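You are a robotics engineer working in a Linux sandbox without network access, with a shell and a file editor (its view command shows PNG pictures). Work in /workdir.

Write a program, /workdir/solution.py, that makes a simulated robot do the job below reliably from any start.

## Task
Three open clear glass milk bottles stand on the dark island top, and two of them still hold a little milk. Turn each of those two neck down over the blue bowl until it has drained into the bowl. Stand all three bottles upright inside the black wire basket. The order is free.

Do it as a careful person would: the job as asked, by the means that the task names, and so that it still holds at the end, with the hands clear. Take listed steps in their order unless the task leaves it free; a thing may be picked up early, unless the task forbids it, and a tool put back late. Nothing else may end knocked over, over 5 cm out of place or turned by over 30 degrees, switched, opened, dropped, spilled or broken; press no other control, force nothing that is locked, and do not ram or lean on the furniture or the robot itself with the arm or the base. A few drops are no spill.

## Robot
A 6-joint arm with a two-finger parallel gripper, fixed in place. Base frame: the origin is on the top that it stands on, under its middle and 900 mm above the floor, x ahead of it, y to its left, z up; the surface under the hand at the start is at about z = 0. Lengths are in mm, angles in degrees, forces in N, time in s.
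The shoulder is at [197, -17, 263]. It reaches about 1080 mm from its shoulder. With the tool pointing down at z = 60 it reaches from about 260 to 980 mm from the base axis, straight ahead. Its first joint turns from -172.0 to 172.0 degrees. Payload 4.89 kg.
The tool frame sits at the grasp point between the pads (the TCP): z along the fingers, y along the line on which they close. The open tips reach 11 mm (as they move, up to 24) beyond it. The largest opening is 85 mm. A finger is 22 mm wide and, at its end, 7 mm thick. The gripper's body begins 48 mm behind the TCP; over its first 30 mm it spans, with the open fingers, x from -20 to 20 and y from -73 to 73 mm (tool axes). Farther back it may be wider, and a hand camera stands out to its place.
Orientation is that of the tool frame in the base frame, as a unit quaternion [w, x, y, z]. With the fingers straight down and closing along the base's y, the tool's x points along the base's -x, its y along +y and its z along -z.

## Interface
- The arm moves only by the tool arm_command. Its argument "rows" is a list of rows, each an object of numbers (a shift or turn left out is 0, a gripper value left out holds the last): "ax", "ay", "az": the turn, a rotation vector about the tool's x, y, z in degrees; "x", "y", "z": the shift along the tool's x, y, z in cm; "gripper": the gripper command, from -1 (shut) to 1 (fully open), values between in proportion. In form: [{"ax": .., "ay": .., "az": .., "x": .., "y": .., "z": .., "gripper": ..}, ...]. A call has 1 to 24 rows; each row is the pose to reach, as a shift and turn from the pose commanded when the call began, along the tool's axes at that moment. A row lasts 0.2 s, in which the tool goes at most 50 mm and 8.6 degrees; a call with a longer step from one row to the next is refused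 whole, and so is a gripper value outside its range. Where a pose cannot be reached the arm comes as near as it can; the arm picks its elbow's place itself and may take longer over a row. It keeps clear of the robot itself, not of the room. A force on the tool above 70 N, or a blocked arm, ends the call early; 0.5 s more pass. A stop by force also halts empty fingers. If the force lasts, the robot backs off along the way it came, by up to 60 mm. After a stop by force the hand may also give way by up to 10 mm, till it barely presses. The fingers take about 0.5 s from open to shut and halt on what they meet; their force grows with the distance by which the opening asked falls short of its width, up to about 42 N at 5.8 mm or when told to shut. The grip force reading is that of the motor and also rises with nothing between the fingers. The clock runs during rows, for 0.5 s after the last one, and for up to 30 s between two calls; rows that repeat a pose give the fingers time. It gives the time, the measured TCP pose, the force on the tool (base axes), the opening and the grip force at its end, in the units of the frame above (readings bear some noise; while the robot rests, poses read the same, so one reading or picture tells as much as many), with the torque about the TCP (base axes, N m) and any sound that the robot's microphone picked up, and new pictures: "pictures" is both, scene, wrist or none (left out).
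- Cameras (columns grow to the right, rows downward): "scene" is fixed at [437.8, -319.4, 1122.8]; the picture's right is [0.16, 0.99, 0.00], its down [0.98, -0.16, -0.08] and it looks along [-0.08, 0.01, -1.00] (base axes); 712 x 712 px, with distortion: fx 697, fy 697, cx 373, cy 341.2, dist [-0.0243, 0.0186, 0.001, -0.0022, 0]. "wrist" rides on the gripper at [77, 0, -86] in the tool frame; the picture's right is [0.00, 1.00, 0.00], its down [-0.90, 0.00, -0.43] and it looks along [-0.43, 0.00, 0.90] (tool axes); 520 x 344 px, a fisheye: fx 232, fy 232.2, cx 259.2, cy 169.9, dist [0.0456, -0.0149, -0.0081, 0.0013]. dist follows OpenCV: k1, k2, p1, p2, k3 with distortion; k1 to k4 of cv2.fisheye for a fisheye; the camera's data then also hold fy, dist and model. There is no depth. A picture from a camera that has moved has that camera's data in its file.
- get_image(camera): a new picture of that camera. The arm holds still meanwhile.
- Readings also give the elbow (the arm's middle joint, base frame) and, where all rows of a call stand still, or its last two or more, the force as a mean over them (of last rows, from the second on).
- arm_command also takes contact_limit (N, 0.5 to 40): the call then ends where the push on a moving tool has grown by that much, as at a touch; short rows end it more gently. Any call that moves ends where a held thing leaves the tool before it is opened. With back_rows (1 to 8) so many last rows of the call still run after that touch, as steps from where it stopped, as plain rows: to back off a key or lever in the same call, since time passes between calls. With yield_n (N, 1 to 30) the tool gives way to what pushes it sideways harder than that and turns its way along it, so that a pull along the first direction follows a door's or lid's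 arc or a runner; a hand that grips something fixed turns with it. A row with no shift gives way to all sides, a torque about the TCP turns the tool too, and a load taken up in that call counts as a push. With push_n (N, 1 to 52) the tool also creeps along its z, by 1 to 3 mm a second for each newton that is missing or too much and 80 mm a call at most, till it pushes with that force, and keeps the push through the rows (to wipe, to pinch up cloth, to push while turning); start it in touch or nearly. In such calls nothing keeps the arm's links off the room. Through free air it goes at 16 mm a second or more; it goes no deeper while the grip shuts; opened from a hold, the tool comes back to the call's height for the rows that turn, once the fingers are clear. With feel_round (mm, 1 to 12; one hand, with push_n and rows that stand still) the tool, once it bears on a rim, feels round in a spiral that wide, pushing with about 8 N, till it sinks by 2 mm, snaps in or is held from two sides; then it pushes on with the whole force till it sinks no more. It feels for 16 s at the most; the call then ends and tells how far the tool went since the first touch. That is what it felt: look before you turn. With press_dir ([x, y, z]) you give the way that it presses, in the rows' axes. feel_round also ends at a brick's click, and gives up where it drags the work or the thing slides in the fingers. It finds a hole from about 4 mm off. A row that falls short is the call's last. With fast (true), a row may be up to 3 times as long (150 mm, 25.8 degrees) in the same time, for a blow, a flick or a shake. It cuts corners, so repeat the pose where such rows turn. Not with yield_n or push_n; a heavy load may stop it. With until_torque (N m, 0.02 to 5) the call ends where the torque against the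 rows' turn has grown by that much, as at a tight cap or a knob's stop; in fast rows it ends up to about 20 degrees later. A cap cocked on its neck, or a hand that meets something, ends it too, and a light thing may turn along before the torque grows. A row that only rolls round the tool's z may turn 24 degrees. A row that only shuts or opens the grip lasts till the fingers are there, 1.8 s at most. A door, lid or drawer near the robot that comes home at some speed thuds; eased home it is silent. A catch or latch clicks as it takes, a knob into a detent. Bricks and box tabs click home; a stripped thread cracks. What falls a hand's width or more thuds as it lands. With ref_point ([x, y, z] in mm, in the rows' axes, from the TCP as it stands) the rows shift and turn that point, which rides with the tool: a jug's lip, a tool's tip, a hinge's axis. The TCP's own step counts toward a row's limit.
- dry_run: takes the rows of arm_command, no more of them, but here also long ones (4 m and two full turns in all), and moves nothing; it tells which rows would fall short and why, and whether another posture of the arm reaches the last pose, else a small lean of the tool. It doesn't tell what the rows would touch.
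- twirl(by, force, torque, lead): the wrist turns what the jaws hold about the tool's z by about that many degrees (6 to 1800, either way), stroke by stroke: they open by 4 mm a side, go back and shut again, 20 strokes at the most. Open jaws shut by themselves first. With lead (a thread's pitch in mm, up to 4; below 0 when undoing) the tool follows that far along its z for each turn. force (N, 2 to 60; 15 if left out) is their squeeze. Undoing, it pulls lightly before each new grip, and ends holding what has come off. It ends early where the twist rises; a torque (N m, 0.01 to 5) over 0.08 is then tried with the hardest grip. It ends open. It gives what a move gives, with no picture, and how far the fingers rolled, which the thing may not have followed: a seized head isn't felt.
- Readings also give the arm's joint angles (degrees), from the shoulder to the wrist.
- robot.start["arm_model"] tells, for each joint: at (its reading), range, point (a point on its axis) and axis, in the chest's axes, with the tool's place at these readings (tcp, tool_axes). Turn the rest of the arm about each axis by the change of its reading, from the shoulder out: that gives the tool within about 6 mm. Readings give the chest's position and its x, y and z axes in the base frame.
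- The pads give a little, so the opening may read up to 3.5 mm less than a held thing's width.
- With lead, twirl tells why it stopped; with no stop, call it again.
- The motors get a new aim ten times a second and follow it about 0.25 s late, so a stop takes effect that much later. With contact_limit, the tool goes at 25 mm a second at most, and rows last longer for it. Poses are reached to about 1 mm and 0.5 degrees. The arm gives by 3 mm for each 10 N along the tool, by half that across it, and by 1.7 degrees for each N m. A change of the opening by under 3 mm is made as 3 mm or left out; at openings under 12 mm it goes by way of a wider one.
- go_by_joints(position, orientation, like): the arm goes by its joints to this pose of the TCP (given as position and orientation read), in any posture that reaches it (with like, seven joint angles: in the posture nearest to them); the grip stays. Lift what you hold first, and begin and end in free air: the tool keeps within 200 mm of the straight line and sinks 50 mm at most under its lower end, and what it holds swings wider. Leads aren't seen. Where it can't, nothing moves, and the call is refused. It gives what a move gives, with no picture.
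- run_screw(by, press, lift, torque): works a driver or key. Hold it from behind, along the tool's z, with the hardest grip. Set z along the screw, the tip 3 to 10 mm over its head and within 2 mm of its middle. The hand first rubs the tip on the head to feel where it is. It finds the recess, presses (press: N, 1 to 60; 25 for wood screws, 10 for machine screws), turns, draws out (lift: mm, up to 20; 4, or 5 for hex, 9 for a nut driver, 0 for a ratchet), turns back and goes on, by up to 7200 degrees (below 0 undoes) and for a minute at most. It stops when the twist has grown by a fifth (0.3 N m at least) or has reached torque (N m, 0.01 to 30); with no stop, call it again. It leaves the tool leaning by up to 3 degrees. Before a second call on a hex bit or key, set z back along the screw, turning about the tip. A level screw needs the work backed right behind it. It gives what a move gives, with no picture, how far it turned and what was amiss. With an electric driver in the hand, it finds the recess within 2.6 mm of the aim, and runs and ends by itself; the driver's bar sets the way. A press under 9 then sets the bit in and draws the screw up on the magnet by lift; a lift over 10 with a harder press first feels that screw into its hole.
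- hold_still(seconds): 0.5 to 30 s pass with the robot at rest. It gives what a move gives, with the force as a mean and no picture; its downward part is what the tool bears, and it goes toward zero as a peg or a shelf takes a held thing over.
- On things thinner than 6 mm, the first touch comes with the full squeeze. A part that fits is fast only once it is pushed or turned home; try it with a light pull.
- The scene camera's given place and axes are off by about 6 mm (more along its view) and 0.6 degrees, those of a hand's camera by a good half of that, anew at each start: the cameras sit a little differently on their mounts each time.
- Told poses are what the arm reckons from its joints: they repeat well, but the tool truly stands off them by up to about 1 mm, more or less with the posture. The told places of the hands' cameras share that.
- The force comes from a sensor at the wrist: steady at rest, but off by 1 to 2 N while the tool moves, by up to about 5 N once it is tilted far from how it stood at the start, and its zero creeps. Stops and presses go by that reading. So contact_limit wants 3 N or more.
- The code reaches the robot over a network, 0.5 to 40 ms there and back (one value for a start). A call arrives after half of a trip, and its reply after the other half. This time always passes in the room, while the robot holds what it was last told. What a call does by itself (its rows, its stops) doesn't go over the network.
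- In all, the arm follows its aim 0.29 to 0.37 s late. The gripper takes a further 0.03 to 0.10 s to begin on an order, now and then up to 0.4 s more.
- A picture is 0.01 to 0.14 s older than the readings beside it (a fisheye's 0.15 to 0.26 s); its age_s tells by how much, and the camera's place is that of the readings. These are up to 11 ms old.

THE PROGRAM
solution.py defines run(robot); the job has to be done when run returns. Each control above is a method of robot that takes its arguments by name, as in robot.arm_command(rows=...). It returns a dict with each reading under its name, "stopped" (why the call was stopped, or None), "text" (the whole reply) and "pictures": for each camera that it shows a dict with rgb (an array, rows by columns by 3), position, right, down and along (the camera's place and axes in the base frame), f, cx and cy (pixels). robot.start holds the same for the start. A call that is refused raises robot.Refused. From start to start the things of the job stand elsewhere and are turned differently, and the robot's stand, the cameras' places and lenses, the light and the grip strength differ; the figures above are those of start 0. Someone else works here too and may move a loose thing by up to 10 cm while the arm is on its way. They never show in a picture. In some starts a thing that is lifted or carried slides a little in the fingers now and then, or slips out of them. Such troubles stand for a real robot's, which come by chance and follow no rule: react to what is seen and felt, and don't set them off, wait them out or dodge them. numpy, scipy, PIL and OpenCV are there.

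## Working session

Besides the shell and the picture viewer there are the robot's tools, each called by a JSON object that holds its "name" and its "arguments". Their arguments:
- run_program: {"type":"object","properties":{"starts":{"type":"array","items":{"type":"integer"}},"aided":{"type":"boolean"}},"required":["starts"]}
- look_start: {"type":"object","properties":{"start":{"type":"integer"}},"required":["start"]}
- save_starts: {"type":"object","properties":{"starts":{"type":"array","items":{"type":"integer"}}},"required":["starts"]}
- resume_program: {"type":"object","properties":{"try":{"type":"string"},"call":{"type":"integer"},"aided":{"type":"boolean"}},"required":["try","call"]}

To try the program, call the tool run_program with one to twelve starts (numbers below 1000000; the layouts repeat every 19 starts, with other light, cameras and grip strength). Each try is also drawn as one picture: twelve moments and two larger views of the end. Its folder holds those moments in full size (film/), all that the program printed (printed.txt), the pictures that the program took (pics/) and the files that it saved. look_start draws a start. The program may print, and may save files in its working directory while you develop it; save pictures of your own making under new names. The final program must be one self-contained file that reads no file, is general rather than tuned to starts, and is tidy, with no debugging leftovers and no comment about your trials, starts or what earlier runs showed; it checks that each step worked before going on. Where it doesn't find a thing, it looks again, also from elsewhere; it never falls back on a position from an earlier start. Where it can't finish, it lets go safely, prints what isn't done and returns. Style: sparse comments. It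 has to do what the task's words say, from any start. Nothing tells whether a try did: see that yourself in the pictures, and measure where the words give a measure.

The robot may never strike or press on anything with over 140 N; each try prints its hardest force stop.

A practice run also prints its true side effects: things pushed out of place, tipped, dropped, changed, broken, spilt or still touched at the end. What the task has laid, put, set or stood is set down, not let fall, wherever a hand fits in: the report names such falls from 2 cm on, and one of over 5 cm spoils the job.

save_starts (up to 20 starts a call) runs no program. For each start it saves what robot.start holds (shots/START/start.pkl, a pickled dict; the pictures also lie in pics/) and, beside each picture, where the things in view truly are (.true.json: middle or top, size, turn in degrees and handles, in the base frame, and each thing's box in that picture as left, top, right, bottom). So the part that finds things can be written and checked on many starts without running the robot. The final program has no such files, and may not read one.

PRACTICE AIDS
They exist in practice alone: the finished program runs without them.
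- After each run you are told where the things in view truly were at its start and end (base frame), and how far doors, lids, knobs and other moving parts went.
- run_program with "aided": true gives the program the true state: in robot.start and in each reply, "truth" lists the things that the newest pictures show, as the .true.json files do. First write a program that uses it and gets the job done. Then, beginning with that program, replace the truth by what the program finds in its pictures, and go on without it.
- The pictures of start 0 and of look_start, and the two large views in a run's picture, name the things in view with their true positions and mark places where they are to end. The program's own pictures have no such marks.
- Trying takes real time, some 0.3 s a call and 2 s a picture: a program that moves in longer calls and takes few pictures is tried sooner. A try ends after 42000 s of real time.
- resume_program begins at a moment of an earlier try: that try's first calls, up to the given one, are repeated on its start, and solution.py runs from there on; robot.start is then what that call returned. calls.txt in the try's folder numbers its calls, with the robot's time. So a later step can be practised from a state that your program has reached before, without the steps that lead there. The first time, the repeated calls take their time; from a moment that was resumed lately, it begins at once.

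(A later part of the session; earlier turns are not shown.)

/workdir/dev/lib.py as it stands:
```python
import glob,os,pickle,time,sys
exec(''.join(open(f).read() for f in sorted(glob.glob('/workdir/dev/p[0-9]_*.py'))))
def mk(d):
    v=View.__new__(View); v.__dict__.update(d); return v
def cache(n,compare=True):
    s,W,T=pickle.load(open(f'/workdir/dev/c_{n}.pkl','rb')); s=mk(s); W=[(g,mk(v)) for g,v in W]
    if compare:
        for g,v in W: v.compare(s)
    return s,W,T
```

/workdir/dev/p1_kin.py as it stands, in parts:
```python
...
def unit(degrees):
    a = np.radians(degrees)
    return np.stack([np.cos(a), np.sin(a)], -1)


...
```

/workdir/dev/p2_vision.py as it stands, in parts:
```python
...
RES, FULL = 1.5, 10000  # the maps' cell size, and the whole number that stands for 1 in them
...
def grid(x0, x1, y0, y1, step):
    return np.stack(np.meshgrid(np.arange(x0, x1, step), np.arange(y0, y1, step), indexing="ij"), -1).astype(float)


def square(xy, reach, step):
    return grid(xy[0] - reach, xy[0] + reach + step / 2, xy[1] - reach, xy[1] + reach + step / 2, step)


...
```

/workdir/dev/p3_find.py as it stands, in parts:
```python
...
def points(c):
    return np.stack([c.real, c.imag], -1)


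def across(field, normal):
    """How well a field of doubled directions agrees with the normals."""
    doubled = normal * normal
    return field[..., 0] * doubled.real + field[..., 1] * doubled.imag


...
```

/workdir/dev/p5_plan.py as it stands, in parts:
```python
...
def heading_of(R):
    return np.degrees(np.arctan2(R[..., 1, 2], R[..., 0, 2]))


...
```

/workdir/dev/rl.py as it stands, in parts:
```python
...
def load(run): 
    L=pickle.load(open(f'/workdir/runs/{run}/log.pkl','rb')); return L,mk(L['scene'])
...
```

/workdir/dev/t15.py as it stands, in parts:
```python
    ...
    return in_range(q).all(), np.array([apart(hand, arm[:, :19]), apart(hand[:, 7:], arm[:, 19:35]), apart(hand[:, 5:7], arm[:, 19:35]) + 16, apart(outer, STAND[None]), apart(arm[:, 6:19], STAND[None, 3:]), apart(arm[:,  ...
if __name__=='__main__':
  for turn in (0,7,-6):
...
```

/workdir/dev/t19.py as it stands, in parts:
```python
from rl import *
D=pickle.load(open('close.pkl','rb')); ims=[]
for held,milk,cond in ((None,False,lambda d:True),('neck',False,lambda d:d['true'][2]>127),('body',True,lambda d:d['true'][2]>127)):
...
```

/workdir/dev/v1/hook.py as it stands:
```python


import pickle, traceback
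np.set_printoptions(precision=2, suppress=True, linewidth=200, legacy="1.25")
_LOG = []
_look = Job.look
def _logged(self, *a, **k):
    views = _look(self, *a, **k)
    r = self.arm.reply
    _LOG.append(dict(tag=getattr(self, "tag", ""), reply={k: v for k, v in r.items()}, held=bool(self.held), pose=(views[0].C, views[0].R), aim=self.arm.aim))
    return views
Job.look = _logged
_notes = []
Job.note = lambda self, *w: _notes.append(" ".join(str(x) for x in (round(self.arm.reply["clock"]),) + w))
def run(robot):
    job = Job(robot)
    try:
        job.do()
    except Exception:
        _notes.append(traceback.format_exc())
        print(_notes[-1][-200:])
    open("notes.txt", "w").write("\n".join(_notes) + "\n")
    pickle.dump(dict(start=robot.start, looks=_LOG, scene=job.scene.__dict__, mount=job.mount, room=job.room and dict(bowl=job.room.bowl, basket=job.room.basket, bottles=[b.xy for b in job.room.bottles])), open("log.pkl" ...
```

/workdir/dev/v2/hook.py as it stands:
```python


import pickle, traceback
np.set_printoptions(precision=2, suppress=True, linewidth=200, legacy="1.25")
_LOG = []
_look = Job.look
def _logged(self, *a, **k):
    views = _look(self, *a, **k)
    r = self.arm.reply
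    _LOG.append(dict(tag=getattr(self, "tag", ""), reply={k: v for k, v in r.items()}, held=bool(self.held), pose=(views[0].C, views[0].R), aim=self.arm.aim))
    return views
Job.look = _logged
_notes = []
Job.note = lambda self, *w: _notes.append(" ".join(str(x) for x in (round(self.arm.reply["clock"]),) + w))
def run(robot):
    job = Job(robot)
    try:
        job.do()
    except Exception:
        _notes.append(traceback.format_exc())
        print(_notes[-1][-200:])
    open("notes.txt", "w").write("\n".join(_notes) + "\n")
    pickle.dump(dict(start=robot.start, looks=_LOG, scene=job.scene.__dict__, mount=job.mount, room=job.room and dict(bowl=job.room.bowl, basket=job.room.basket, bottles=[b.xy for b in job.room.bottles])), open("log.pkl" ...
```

View /workdir/dev/a.png

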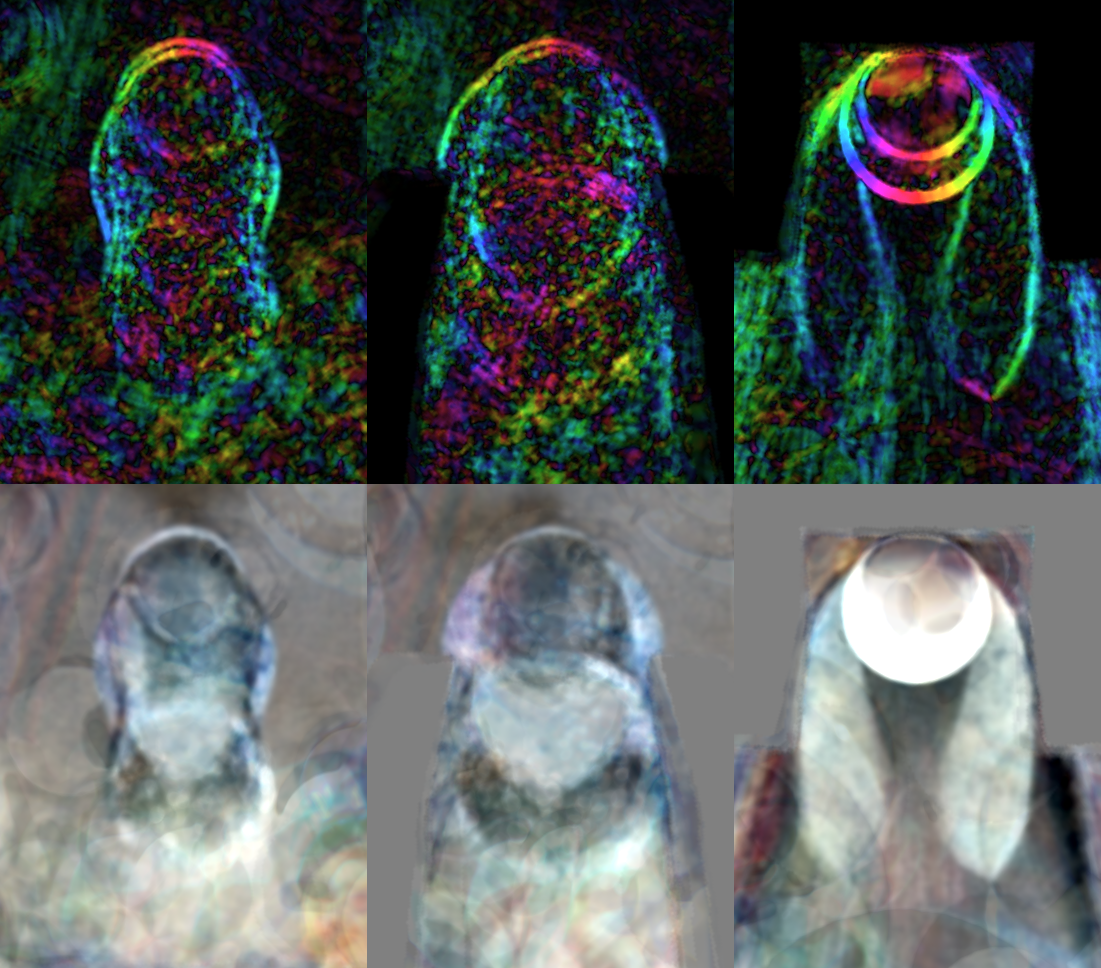

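```bash
cd /workdir/dev; cat > t20.py <<'EOF'
from rl import *
from scipy.interpolate import PchipInterpolator
from scipy.optimize import minimize
D=pickle.load(open('close.pkl','rb'))
for d in D: d['v']=mk(d['v']); d['lift']=d['true'][2]-95
PZ=np.array([2,8,25,60,90,105,120,140,160,190.]); PR=np.array([31,33.8,34.8,36.2,37,37,34.5,27.5,22.3,21.8])
def sil(C,xy,lift,PR=PR,n=60,top=150):
    z=np.arange(2,top,0.5); f=PchipInterpolator(PZ,PR); r=f(z); p=complex(*(xy-C[:2])); h=C[2]-lift-z
    turn=np.arccos(np.clip(-(r+f(z,1)*h)/abs(p),-1,1)); scale=C[2]/h
    cast=(abs(p)+r*np.exp(1j*turn))*scale
    keep=(turn>0)&(turn<np.pi); keep[:-1]|=keep[1:]
    length=np.r_[0,np.cumsum(np.abs(np.diff(cast))*keep[1:]+1e-6)]
    at=(np.arange(n)+.5)/n*length[-1]
    z,r,turn,scale=(np.tile(np.interp(at,length,a),2) for a in (z,r,turn,scale))
    normal=p/abs(p)*np.exp(1j*turn*np.repeat([1,-1],n))
    return (p+r*normal)*scale+complex(*C[:2]),normal,scale,z
def sc(d,PR):
    v=d['v']; cast,normal,scale,z=sil(v.C,d['true'][:2],d['lift'],PR)
    on,off=(v.at(v.edges,points(cast+g*normal)) for g in (0,4))
    w=on[:,2]*off[:,2]
    return (across(on-off,normal)*w).sum()/(w.sum()+10)
if __name__=='__main__':
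    S=[d for d in D if d['held']!='body' and not d['milk']]
    print(np.mean([sc(d,PR) for d in S]))
    res=minimize(lambda x:-np.mean([sc(d,x) for d in S])+2e-4*((x-PR)**2).sum(),PR,method='Powell',options=dict(xtol=.05,ftol=1e-3,maxfev=900),bounds=[(r-3,r+3) for r in PR])
    print(res.x,res.fun); P=res.x; ims=[]
    for held in (None,'neck'):
        acc=[]
        for d in S:
            if d['held']!=held: continue
            v=d['v']; cast,normal,scale,z=sil(v.C,d['true'][:2],d['lift'],P,n=100)
            Q=points(cast+np.arange(-16,12,.5)[:,None]*normal)
            e=v.at(v.edges,Q); rest=v.at(np.float32(d['rest'])*FULL,Q).mean(-1)/v.level
            acc.append(np.stack([across(e,normal),np.clip(rest,-.5,.5)*e[...,2]]))
        m=np.mean(acc,0); print(z[:100:8].round()); print(m.mean(2).round(2)[:,::2]*100)
        ims+=[np.clip(128+m[0]*250,0,255),np.clip(128+m[1]*400,0,255)]
    cv2.imwrite('a.png',cv2.resize(np.uint8(np.vstack(ims)),None,fx=5,fy=4,interpolation=cv2.INTER_NEAREST))
EOF
time python t20.py
```

```text
0.12392178991093247
[33.4 33.7 35.  37.7 37.8 37.6 34.2 26.3 20.2 21.8] -0.2192802825637167
[ 15.  48.  58.  79.  97. 106. 108. 110. 114. 122. 125. 137. 143.]
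[[ 3.  4.  6.  9. 11. 12. 11. 10. 10. 11. 11. 11. 13. 18. 24. 28. 28. 24. 18. 11.  5.  2.  1.  0. -0. -0. -1. -0.]
 [ 2.  1.  0. -0. -0. -0.  1.  1.  2.  3.  3.  2.  2.  2.  2.  2.  2.  1. -0. -1. -2. -2. -2. -2. -2. -1. -1. -1.]]
[ 53.  55.  67.  99. 106. 108. 110. 113. 121. 124. 129. 139. 143.]
[[ 4.  5.  6.  7.  9. 10. 10.  9.  9. 10. 10. 12. 16. 19. 22. 22. 19. 14.  9.  4.  0. -1. -2. -2. -2. -2. -1. -1.]
 [ 5.  5.  5.  6.  6.  6.  6.  7.  7.  7.  6.  6.  6.  6.  5.  4.  3.  1.  0. -1. -2. -2. -3. -3. -4. -4. -5. -5.]]
real	0m10.307s
user	0m9.623s
sys	0m0.538s
```

View /workdir/dev/a.png

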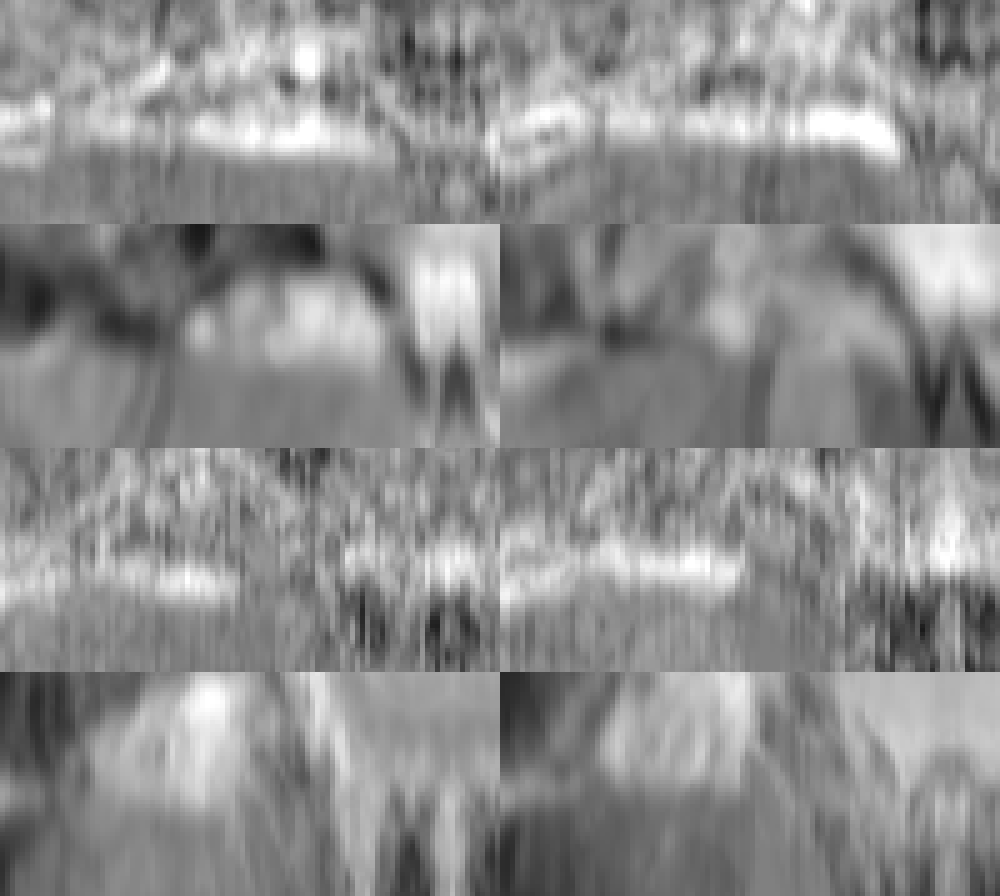

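```bash
cd /workdir/dev; cat > t21.py <<'EOF'
from t20 import *
def score(v,xy0,xy,lift,P,top,gap):
    cast,normal,scale,z=sil(v.C,xy0,lift,P,n=50,top=top); d=xy-xy0
    cast=cast+(d[:,:1]+1j*d[:,1:])*scale
    on,off=(v.at(v.edges,points(cast+g*normal)) for g in (0,gap))
    w=on[...,2]*off[...,2]
    return (across(on-off,normal)*w).sum(-1)/(w.sum(-1)+10)
if __name__=='__main__':
  S=[d for d in D if d['held']!='body' and not d['milk']]
  for top,gap in ((126,4),):
    res=minimize(lambda x:-np.mean([score(d['v'],d['true'][:2],d['true'][None,:2],d['lift'],x,top,gap) for d in S])+6e-4*((x-PR)**2).sum(),PR,method='Powell',options=dict(xtol=.05,ftol=1e-3,maxfev=900),bounds=[(r-3,r+3) for r in PR]); P=res.x; print(P,res.fun)
    for d in D:
        v=d['v']; t=d['true'][:2]; a=(t-v.C[:2]); a/=np.linalg.norm(a); M=np.array([a,[-a[1],a[0]]])
        if d['held'] is None:
            g=square(t,45,1.0).reshape(-1,2); s=score(v,t,g,0,P,top,gap); far=np.linalg.norm(g-t,axis=1)>8
            print(d['id'],'hover',d['milk'],M@(g[s.argmax()]-t),'%.2f %.2f'%(s.max(),s[far].max()))
    for d in D:
        v=d['v']; t=d['true'][:2]
        if d['held']=='neck':
            k=d['p'][:2]+2*unit(heading_of(d['R'])); lifts=np.arange(-6,46.); s=np.array([score(v,k,square(k,4,.5).reshape(-1,2),l,P,top,gap).max() for l in lifts])
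            print(d['id'],'neck',d['milk'],(t-k).round(1),d['tilt'],d['lift'],lifts[s.argmax()],'%.2f %.2f'%(s.max(),s[np.abs(lifts-d['lift'])>8].max()))
EOF
time python t21.py
```

```text
[33.4 33.8 35.  37.4 37.5 37.5 34.9 29.3 22.3 21.8] -0.24595272770717222
015.2:16 hover False [-2.8 -0.1] 0.34 0.32
015.2:21 hover True [-3.6 -0. ] 0.41 0.25
015.2:26 hover False [-1.5 58. ] 0.30 0.30
015.2:28 hover False [-2.5 60.1] 0.33 0.33
015.2:33 hover True [-30.3  11.1] 0.27 0.27
015.2:38 hover False [0. 0.] 0.35 0.27
015.2:39 hover False [ 1.  -0.3] 0.37 0.34
015.4:16 hover False [-8.6  7. ] 0.29 0.29
015.4:21 hover True [-2.2  0.2] 0.33 0.24
015.4:26 hover False [-3.2 -0. ] 0.39 0.22
015.4:31 hover True [-22.5  10.3] 0.30 0.30
015.4:35 hover True [-2.1 -0.8] 0.49 0.33
015.4:40 hover False [2.2 0.4] 0.33 0.32
015.5:16 hover False [ -5.5 -54.4] 0.30 0.30
015.5:21 hover True [16.7 56.4] 0.25 0.25
015.5:26 hover False [-2.2  0.2] 0.33 0.26
015.5:31 hover True [-8.1  6.2] 0.28 0.28
015.5:36 hover False [0.4 0.9] 0.29 0.29
015.6:16 hover False [2.2 0.3] 0.29 0.27
015.6:18 hover False [2.2 0.3] 0.34 0.33
015.6:20 hover False [2.2 0.3] 0.37 0.34
015.6:25 hover True [-11.7  -9.4] 0.27 0.27
015.6:27 hover True [-15.8  -5.6] 0.23 0.23
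015.6:32 hover False [ 3.1 39.9] 0.38 0.38
015.6:37 hover True [ 0.5 -0.9] 0.28 0.24
015.6:42 hover False [-6.1 -2.1] 0.33 0.31
015.8:16 hover False [0.8 0.5] 0.48 0.27
015.8:17 hover False [0. 0.] 0.46 0.28
015.8:22 hover True [44.4  0.7] 0.22 0.22
015.8:24 hover True [0. 0.] 0.26 0.19
015.8:26 hover True [0. 0.] 0.31 0.19
015.8:28 hover True [-1.  -0.2] 0.28 0.23
015.8:33 hover False [-1.4  0.2] 0.28 0.28
015.8:38 hover True [ 0.6 -0.8] 0.38 0.29
015.8:40 hover True [-10.9 -57.7] 0.35 0.35
015.8:45 hover False [-0.6  1.3] 0.43 0.23
015.10:16 hover False [-0.6  0.8] 0.31 0.29
015.10:21 hover True [43.1 -5.5] 0.27 0.27
015.10:26 hover False [0.6 0.8] 0.38 0.33
015.10:31 hover True [ 11.6 -57. ] 0.37 0.37
015.10:36 hover False [1.3 0.4] 0.47 0.35
015.2:17 neck False [0.1 1.1] 1 34.0 42.0 0.27 0.26
015.2:27 neck False [-1.3  0.1] 1 24.0 1.0 0.42 0.42
015.2:29 neck False [0.  0.3] 0 35.0 17.0 0.36 0.36
015.2:40 neck False [-0.4  0.1] 0 34.0 32.0 0.40 0.33
015.4:17 neck False [-0.2 -0.5] 0 34.0 -5.0 0.25 0.25
015.4:27 neck False [-0.4 -0.3] 0 34.0 15.0 0.29 0.29
015.4:32 neck True [-0.7 -0.1] 0 35.0 36.0 0.34 0.23
015.4:41 neck False [-0.  -0.2] 0 34.0 -2.0 0.35 0.35
015.5:17 neck False [-0.   0.5] 0 34.0 10.0 0.35 0.35
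015.5:27 neck False [0.2 0.8] 0 35.0 31.0 0.30 0.28
015.5:37 neck False [-0.3  0. ] 0 35.0 35.0 0.35 0.30
015.6:17 neck False [-1.2 -0.1] 0 20.0 1.0 0.31 0.31
015.6:19 neck False [-2.6  0.7] 0 10.0 0.0 0.32 0.32
015.6:21 neck False [-0.5 -0.2] 0 35.0 34.0 0.27 0.23
015.6:33 neck False [-1.4  1.1] 0 35.0 -6.0 0.32 0.32
015.6:43 neck False [0.  0.1] 0 35.0 37.0 0.37 0.31
015.8:18 neck False [-0.5  0.2] 0 34.0 31.0 0.34 0.29
015.8:34 neck False [-0.6 -0.1] 0 34.0 34.0 0.37 0.36
015.8:46 neck False [0.1 1.8] 0 35.0 34.0 0.34 0.32
015.10:17 neck False [0.4 0.6] 0 34.0 33.0 0.31 0.26
015.10:27 neck False [-0.5  0.2] 0 34.0 18.0 0.37 0.37
015.10:37 neck False [-0.4  0.2] 0 34.0 15.0 0.33 0.33
real	0m9.481s
user	0m9.139s
sys	0m0.829s
```

```bash
cd /workdir/dev; cat > t22.py <<'EOF'
from t20 import *
ims=[]
for d in D:
    if d['id'] not in sys.argv[1:]: continue
    v=d['v']; xy=d['true'][:2]; a=(xy-v.C[:2]); a/=np.linalg.norm(a); b=np.array([-a[1],a[0]])
    g=grid(-80,160,-95,95,0.7); P=xy+g[...,:1]*a+g[...,1:]*b
    e=v.at(v.edges,P); c=(e[...,0]+1j*e[...,1])*np.conj(complex(*a))**2
    rest=v.at(np.float32(d['rest'])*FULL,P)/v.level; ex=v.at(np.float32(d['expected'])*FULL,P)/v.level
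    hsv=np.uint8(np.dstack([(np.angle(c)/np.pi*90)%180,200+0*c.real,np.clip(abs(c)*255,0,255)]))
    ims.append(np.vstack([np.uint8(np.clip((ex+rest)[...,::-1]*90,0,255)),np.uint8(np.clip(128+rest[...,::-1]*200,0,255)),cv2.cvtColor(hsv,cv2.COLOR_HSV2BGR)]))
cv2.imwrite('a.png',np.hstack(ims))
EOF
python t22.py 015.2:16 015.5:16 015.2:26 015.4:17 015.5:17 015.6:33
```

```text
(no output)
```

View /workdir/dev/a.png

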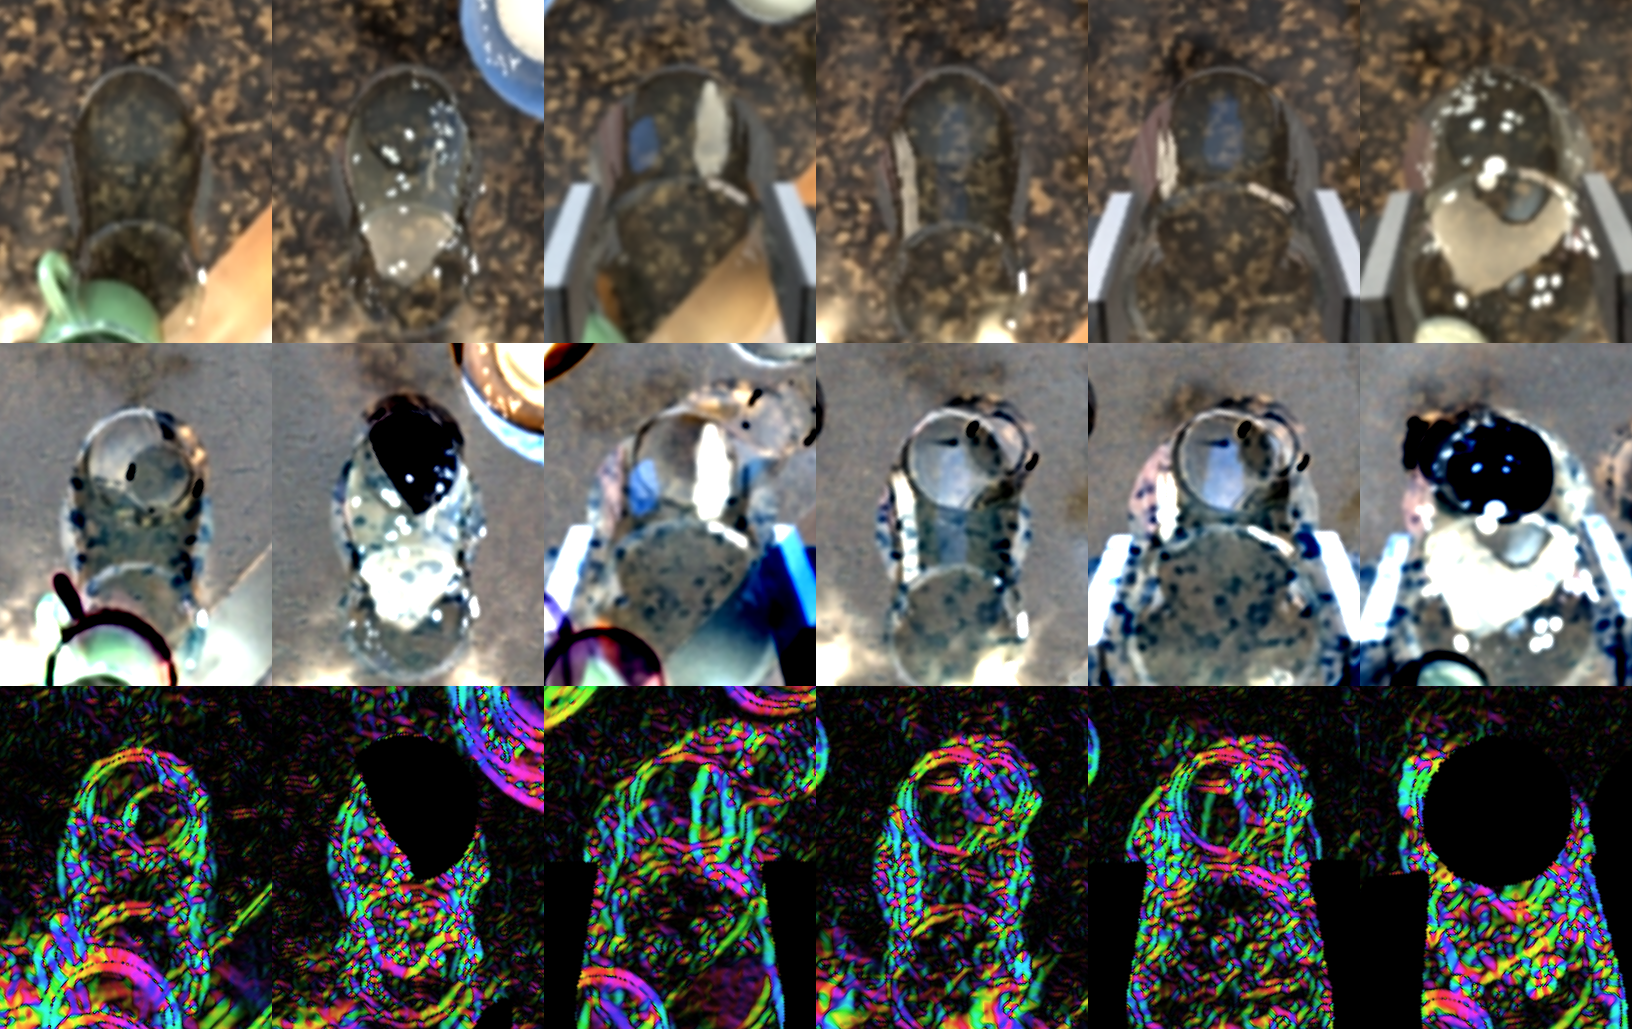

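```bash
cd /workdir/dev; cat > t23.py <<'EOF'
from t20 import *
P=np.array([33.4,33.8,35,37.2,37.4,37.4,34.9,29.3,22.3,21.8])
def feats(d,xy0,xy,lift,top=126):
    v=d['v']; cast,normal,scale,z=sil(v.C,xy0,lift,P,n=50,top=top); e=xy-xy0
    cast=cast+(e[:,:1]+1j*e[:,1:])*scale
    on,off,inn=(v.at(v.edges,points(cast+g*normal)) for g in (0,4,-4))
    w=on[...,2]*off[...,2]; mag=lambda f:np.hypot(f[...,0],f[...,1])
    F=np.stack([across(on,normal),across(off,normal),across(inn,normal),mag(on),mag(off),mag(inn),across(on,normal)*(1-mag(off)),mag(inn)*(1-mag(off))],-1)
    return (F*w[...,None]).sum(-2)/(w.sum(-1)[:,None]+10)
if __name__=='__main__':
    X=[]
    for d in D:
        t=d['true'][:2]
        if d['held'] is None and not d['milk']:
            g=square(t,45,1.5).reshape(-1,2); X.append((d['id'],feats(d,t,g,0),np.linalg.norm(g-t,axis=1)))
    for W in ([1,-1,0,0,0,0,0,0],[1,0,0,0,-1,0,0,0],[0,0,0,1,-1,0,0,0],[0,0,0,0,-1,1,0,0],[0,0,0,0,0,0,1,0],[0,0,0,0,0,0,0,1],[1,0,0,1,-2,0,0,0],[1,0,0,0,-1.5,.5,0,0],[0,0,0,0,0,0,1,.5],[1,0,0,0,-.5,0,0,0]):
        r=np.array([((F@W)[e<3.5].max(),(F@W)[e>8].max(),e[(F@W).argmax()]) for i,F,e in X])
        print(W,'true %.2f min %.2f false %.2f max %.2f'%(r[:,0].mean(),r[:,0].min(),r[:,1].mean(),r[:,1].max()),'margin min %.2f'%(r[:,0]-r[:,1]).min(),r[:,2].round())
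EOF
time python t23.py
```

```text
[1, -1, 0, 0, 0, 0, 0, 0] true 0.32 min 0.19 false 0.29 max 0.36 margin min -0.07 [ 2. 57. 58.  0.  2. 41.  5. 48. 54.  3. 10.  3.  0.  3.  2. 45.  2.  0. 49.  2. 60. 53.  2.]
[1, 0, 0, 0, -1, 0, 0, 0] true 0.19 min 0.05 false 0.07 max 0.14 margin min -0.01 [11.  0.  0.  0.  2.  2.  5.  2. 53.  3.  2.  3.  0.  3.  2.  2.  2.  0.  2.  2.  2.  2.  0.]
[0, 0, 0, 1, -1, 0, 0, 0] true 0.37 min 0.26 false 0.23 max 0.31 margin min 0.02 [0. 0. 0. 0. 2. 2. 0. 2. 2. 3. 2. 3. 3. 3. 2. 3. 2. 0. 2. 2. 2. 2. 2.]
[0, 0, 0, 0, -1, 1, 0, 0] true 0.40 min 0.29 false 0.35 max 0.49 margin min -0.02 [13.  0.  3.  3.  8.  3.  3.  4.  3.  2.  4.  2.  3.  2. 32.  4.  5.  3.  5.  6.  2.  3.  3.]
[0, 0, 0, 0, 0, 0, 1, 0] true 0.29 min 0.19 false 0.19 max 0.24 margin min -0.04 [ 2.  0.  0.  0.  2.  2.  0.  2. 53.  2.  2.  3.  2.  3.  2.  2.  2.  0.  2.  2.  2.  0.  0.]
[0, 0, 0, 0, 0, 0, 0, 1] true 0.46 min 0.38 false 0.41 max 0.53 margin min 0.01 [3. 3. 3. 3. 2. 3. 3. 3. 3. 2. 2. 3. 3. 2. 3. 4. 3. 3. 5. 6. 2. 3. 3.]
[1, 0, 0, 1, -2, 0, 0, 0] true 0.56 min 0.39 false 0.28 max 0.41 margin min 0.00 [0. 0. 0. 0. 2. 2. 3. 2. 2. 3. 2. 3. 0. 3. 2. 3. 2. 0. 2. 2. 2. 2. 2.]
[1, 0, 0, 0, -1.5, 0.5, 0, 0] true 0.37 min 0.23 false 0.21 max 0.33 margin min -0.07 [13.  0.  0.  0.  2.  0.  5.  0.  2.  3.  2.  2.  0.  3.  2.  2.  0.  0.  2.  3.  2.  2.  2.]
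[0, 0, 0, 0, 0, 0, 1, 0.5] true 0.51 min 0.38 false 0.36 max 0.41 margin min 0.02 [4. 0. 0. 0. 2. 2. 5. 2. 2. 2. 2. 2. 2. 3. 2. 2. 0. 0. 2. 2. 2. 2. 0.]
[1, 0, 0, 0, -0.5, 0, 0, 0] true 0.27 min 0.16 false 0.16 max 0.21 margin min -0.04 [ 0.  0.  0.  0.  2.  2.  3.  2. 53.  3.  2.  3.  2.  3.  2.  6.  2.  0.  2.  2.  2.  2.  0.]
real	0m2.082s
user	0m1.660s
sys	0m0.699s
```

```bash
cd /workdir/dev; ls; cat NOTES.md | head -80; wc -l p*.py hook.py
```

```text
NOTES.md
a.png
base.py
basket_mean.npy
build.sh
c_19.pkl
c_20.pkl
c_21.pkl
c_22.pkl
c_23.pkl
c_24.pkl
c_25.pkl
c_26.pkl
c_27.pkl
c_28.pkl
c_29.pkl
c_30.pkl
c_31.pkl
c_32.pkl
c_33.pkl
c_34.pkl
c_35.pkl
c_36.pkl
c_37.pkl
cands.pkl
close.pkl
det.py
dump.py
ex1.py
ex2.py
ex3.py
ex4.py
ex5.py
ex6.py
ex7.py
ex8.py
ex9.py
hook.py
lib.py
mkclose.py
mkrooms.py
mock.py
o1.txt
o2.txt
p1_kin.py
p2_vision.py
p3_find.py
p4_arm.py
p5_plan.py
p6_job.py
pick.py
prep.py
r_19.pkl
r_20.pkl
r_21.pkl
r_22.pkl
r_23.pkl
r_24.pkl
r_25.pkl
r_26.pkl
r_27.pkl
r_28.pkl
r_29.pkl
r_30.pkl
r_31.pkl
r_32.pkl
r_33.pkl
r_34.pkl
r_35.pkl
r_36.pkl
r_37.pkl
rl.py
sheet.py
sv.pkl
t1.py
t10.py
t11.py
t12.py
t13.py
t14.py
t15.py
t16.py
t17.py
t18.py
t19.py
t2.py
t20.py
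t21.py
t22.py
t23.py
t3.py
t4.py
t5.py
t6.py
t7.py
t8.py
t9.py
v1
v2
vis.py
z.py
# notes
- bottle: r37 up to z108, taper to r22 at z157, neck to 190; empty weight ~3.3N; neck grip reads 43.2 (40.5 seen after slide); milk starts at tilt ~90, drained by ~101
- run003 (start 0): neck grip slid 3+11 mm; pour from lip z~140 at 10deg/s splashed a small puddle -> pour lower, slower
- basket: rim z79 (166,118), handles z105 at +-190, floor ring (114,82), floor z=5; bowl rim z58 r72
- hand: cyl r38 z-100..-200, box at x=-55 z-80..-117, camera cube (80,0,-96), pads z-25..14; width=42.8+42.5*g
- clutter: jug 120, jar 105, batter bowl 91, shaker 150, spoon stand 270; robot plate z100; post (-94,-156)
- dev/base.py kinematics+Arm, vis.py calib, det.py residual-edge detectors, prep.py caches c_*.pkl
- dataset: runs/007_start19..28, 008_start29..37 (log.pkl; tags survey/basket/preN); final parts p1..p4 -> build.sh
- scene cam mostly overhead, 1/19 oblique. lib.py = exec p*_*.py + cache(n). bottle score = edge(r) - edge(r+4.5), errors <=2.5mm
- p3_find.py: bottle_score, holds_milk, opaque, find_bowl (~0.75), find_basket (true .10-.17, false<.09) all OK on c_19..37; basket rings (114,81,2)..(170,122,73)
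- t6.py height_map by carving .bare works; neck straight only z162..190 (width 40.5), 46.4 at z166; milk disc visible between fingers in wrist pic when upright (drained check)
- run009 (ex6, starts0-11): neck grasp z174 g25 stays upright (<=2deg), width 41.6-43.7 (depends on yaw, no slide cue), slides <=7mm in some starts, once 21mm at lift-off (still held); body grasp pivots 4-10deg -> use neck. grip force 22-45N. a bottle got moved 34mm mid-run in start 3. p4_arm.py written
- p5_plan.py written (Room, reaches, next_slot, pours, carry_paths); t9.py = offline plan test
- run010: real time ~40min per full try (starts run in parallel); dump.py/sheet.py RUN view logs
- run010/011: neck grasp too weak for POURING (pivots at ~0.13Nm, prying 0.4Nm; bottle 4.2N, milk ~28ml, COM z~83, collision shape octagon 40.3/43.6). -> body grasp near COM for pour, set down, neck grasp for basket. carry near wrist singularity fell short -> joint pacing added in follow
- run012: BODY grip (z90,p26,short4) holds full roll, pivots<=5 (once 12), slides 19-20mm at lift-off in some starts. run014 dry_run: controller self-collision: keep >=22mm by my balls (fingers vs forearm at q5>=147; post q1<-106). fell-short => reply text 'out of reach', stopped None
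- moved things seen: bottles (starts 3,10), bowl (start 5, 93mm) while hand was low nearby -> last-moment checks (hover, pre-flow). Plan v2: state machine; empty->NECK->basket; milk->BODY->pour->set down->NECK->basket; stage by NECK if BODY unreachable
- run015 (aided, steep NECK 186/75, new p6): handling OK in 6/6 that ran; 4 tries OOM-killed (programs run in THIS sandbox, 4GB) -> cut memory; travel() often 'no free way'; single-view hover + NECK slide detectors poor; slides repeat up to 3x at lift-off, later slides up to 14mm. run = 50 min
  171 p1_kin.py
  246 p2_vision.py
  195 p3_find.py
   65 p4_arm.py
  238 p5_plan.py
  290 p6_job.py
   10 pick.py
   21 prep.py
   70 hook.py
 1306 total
```

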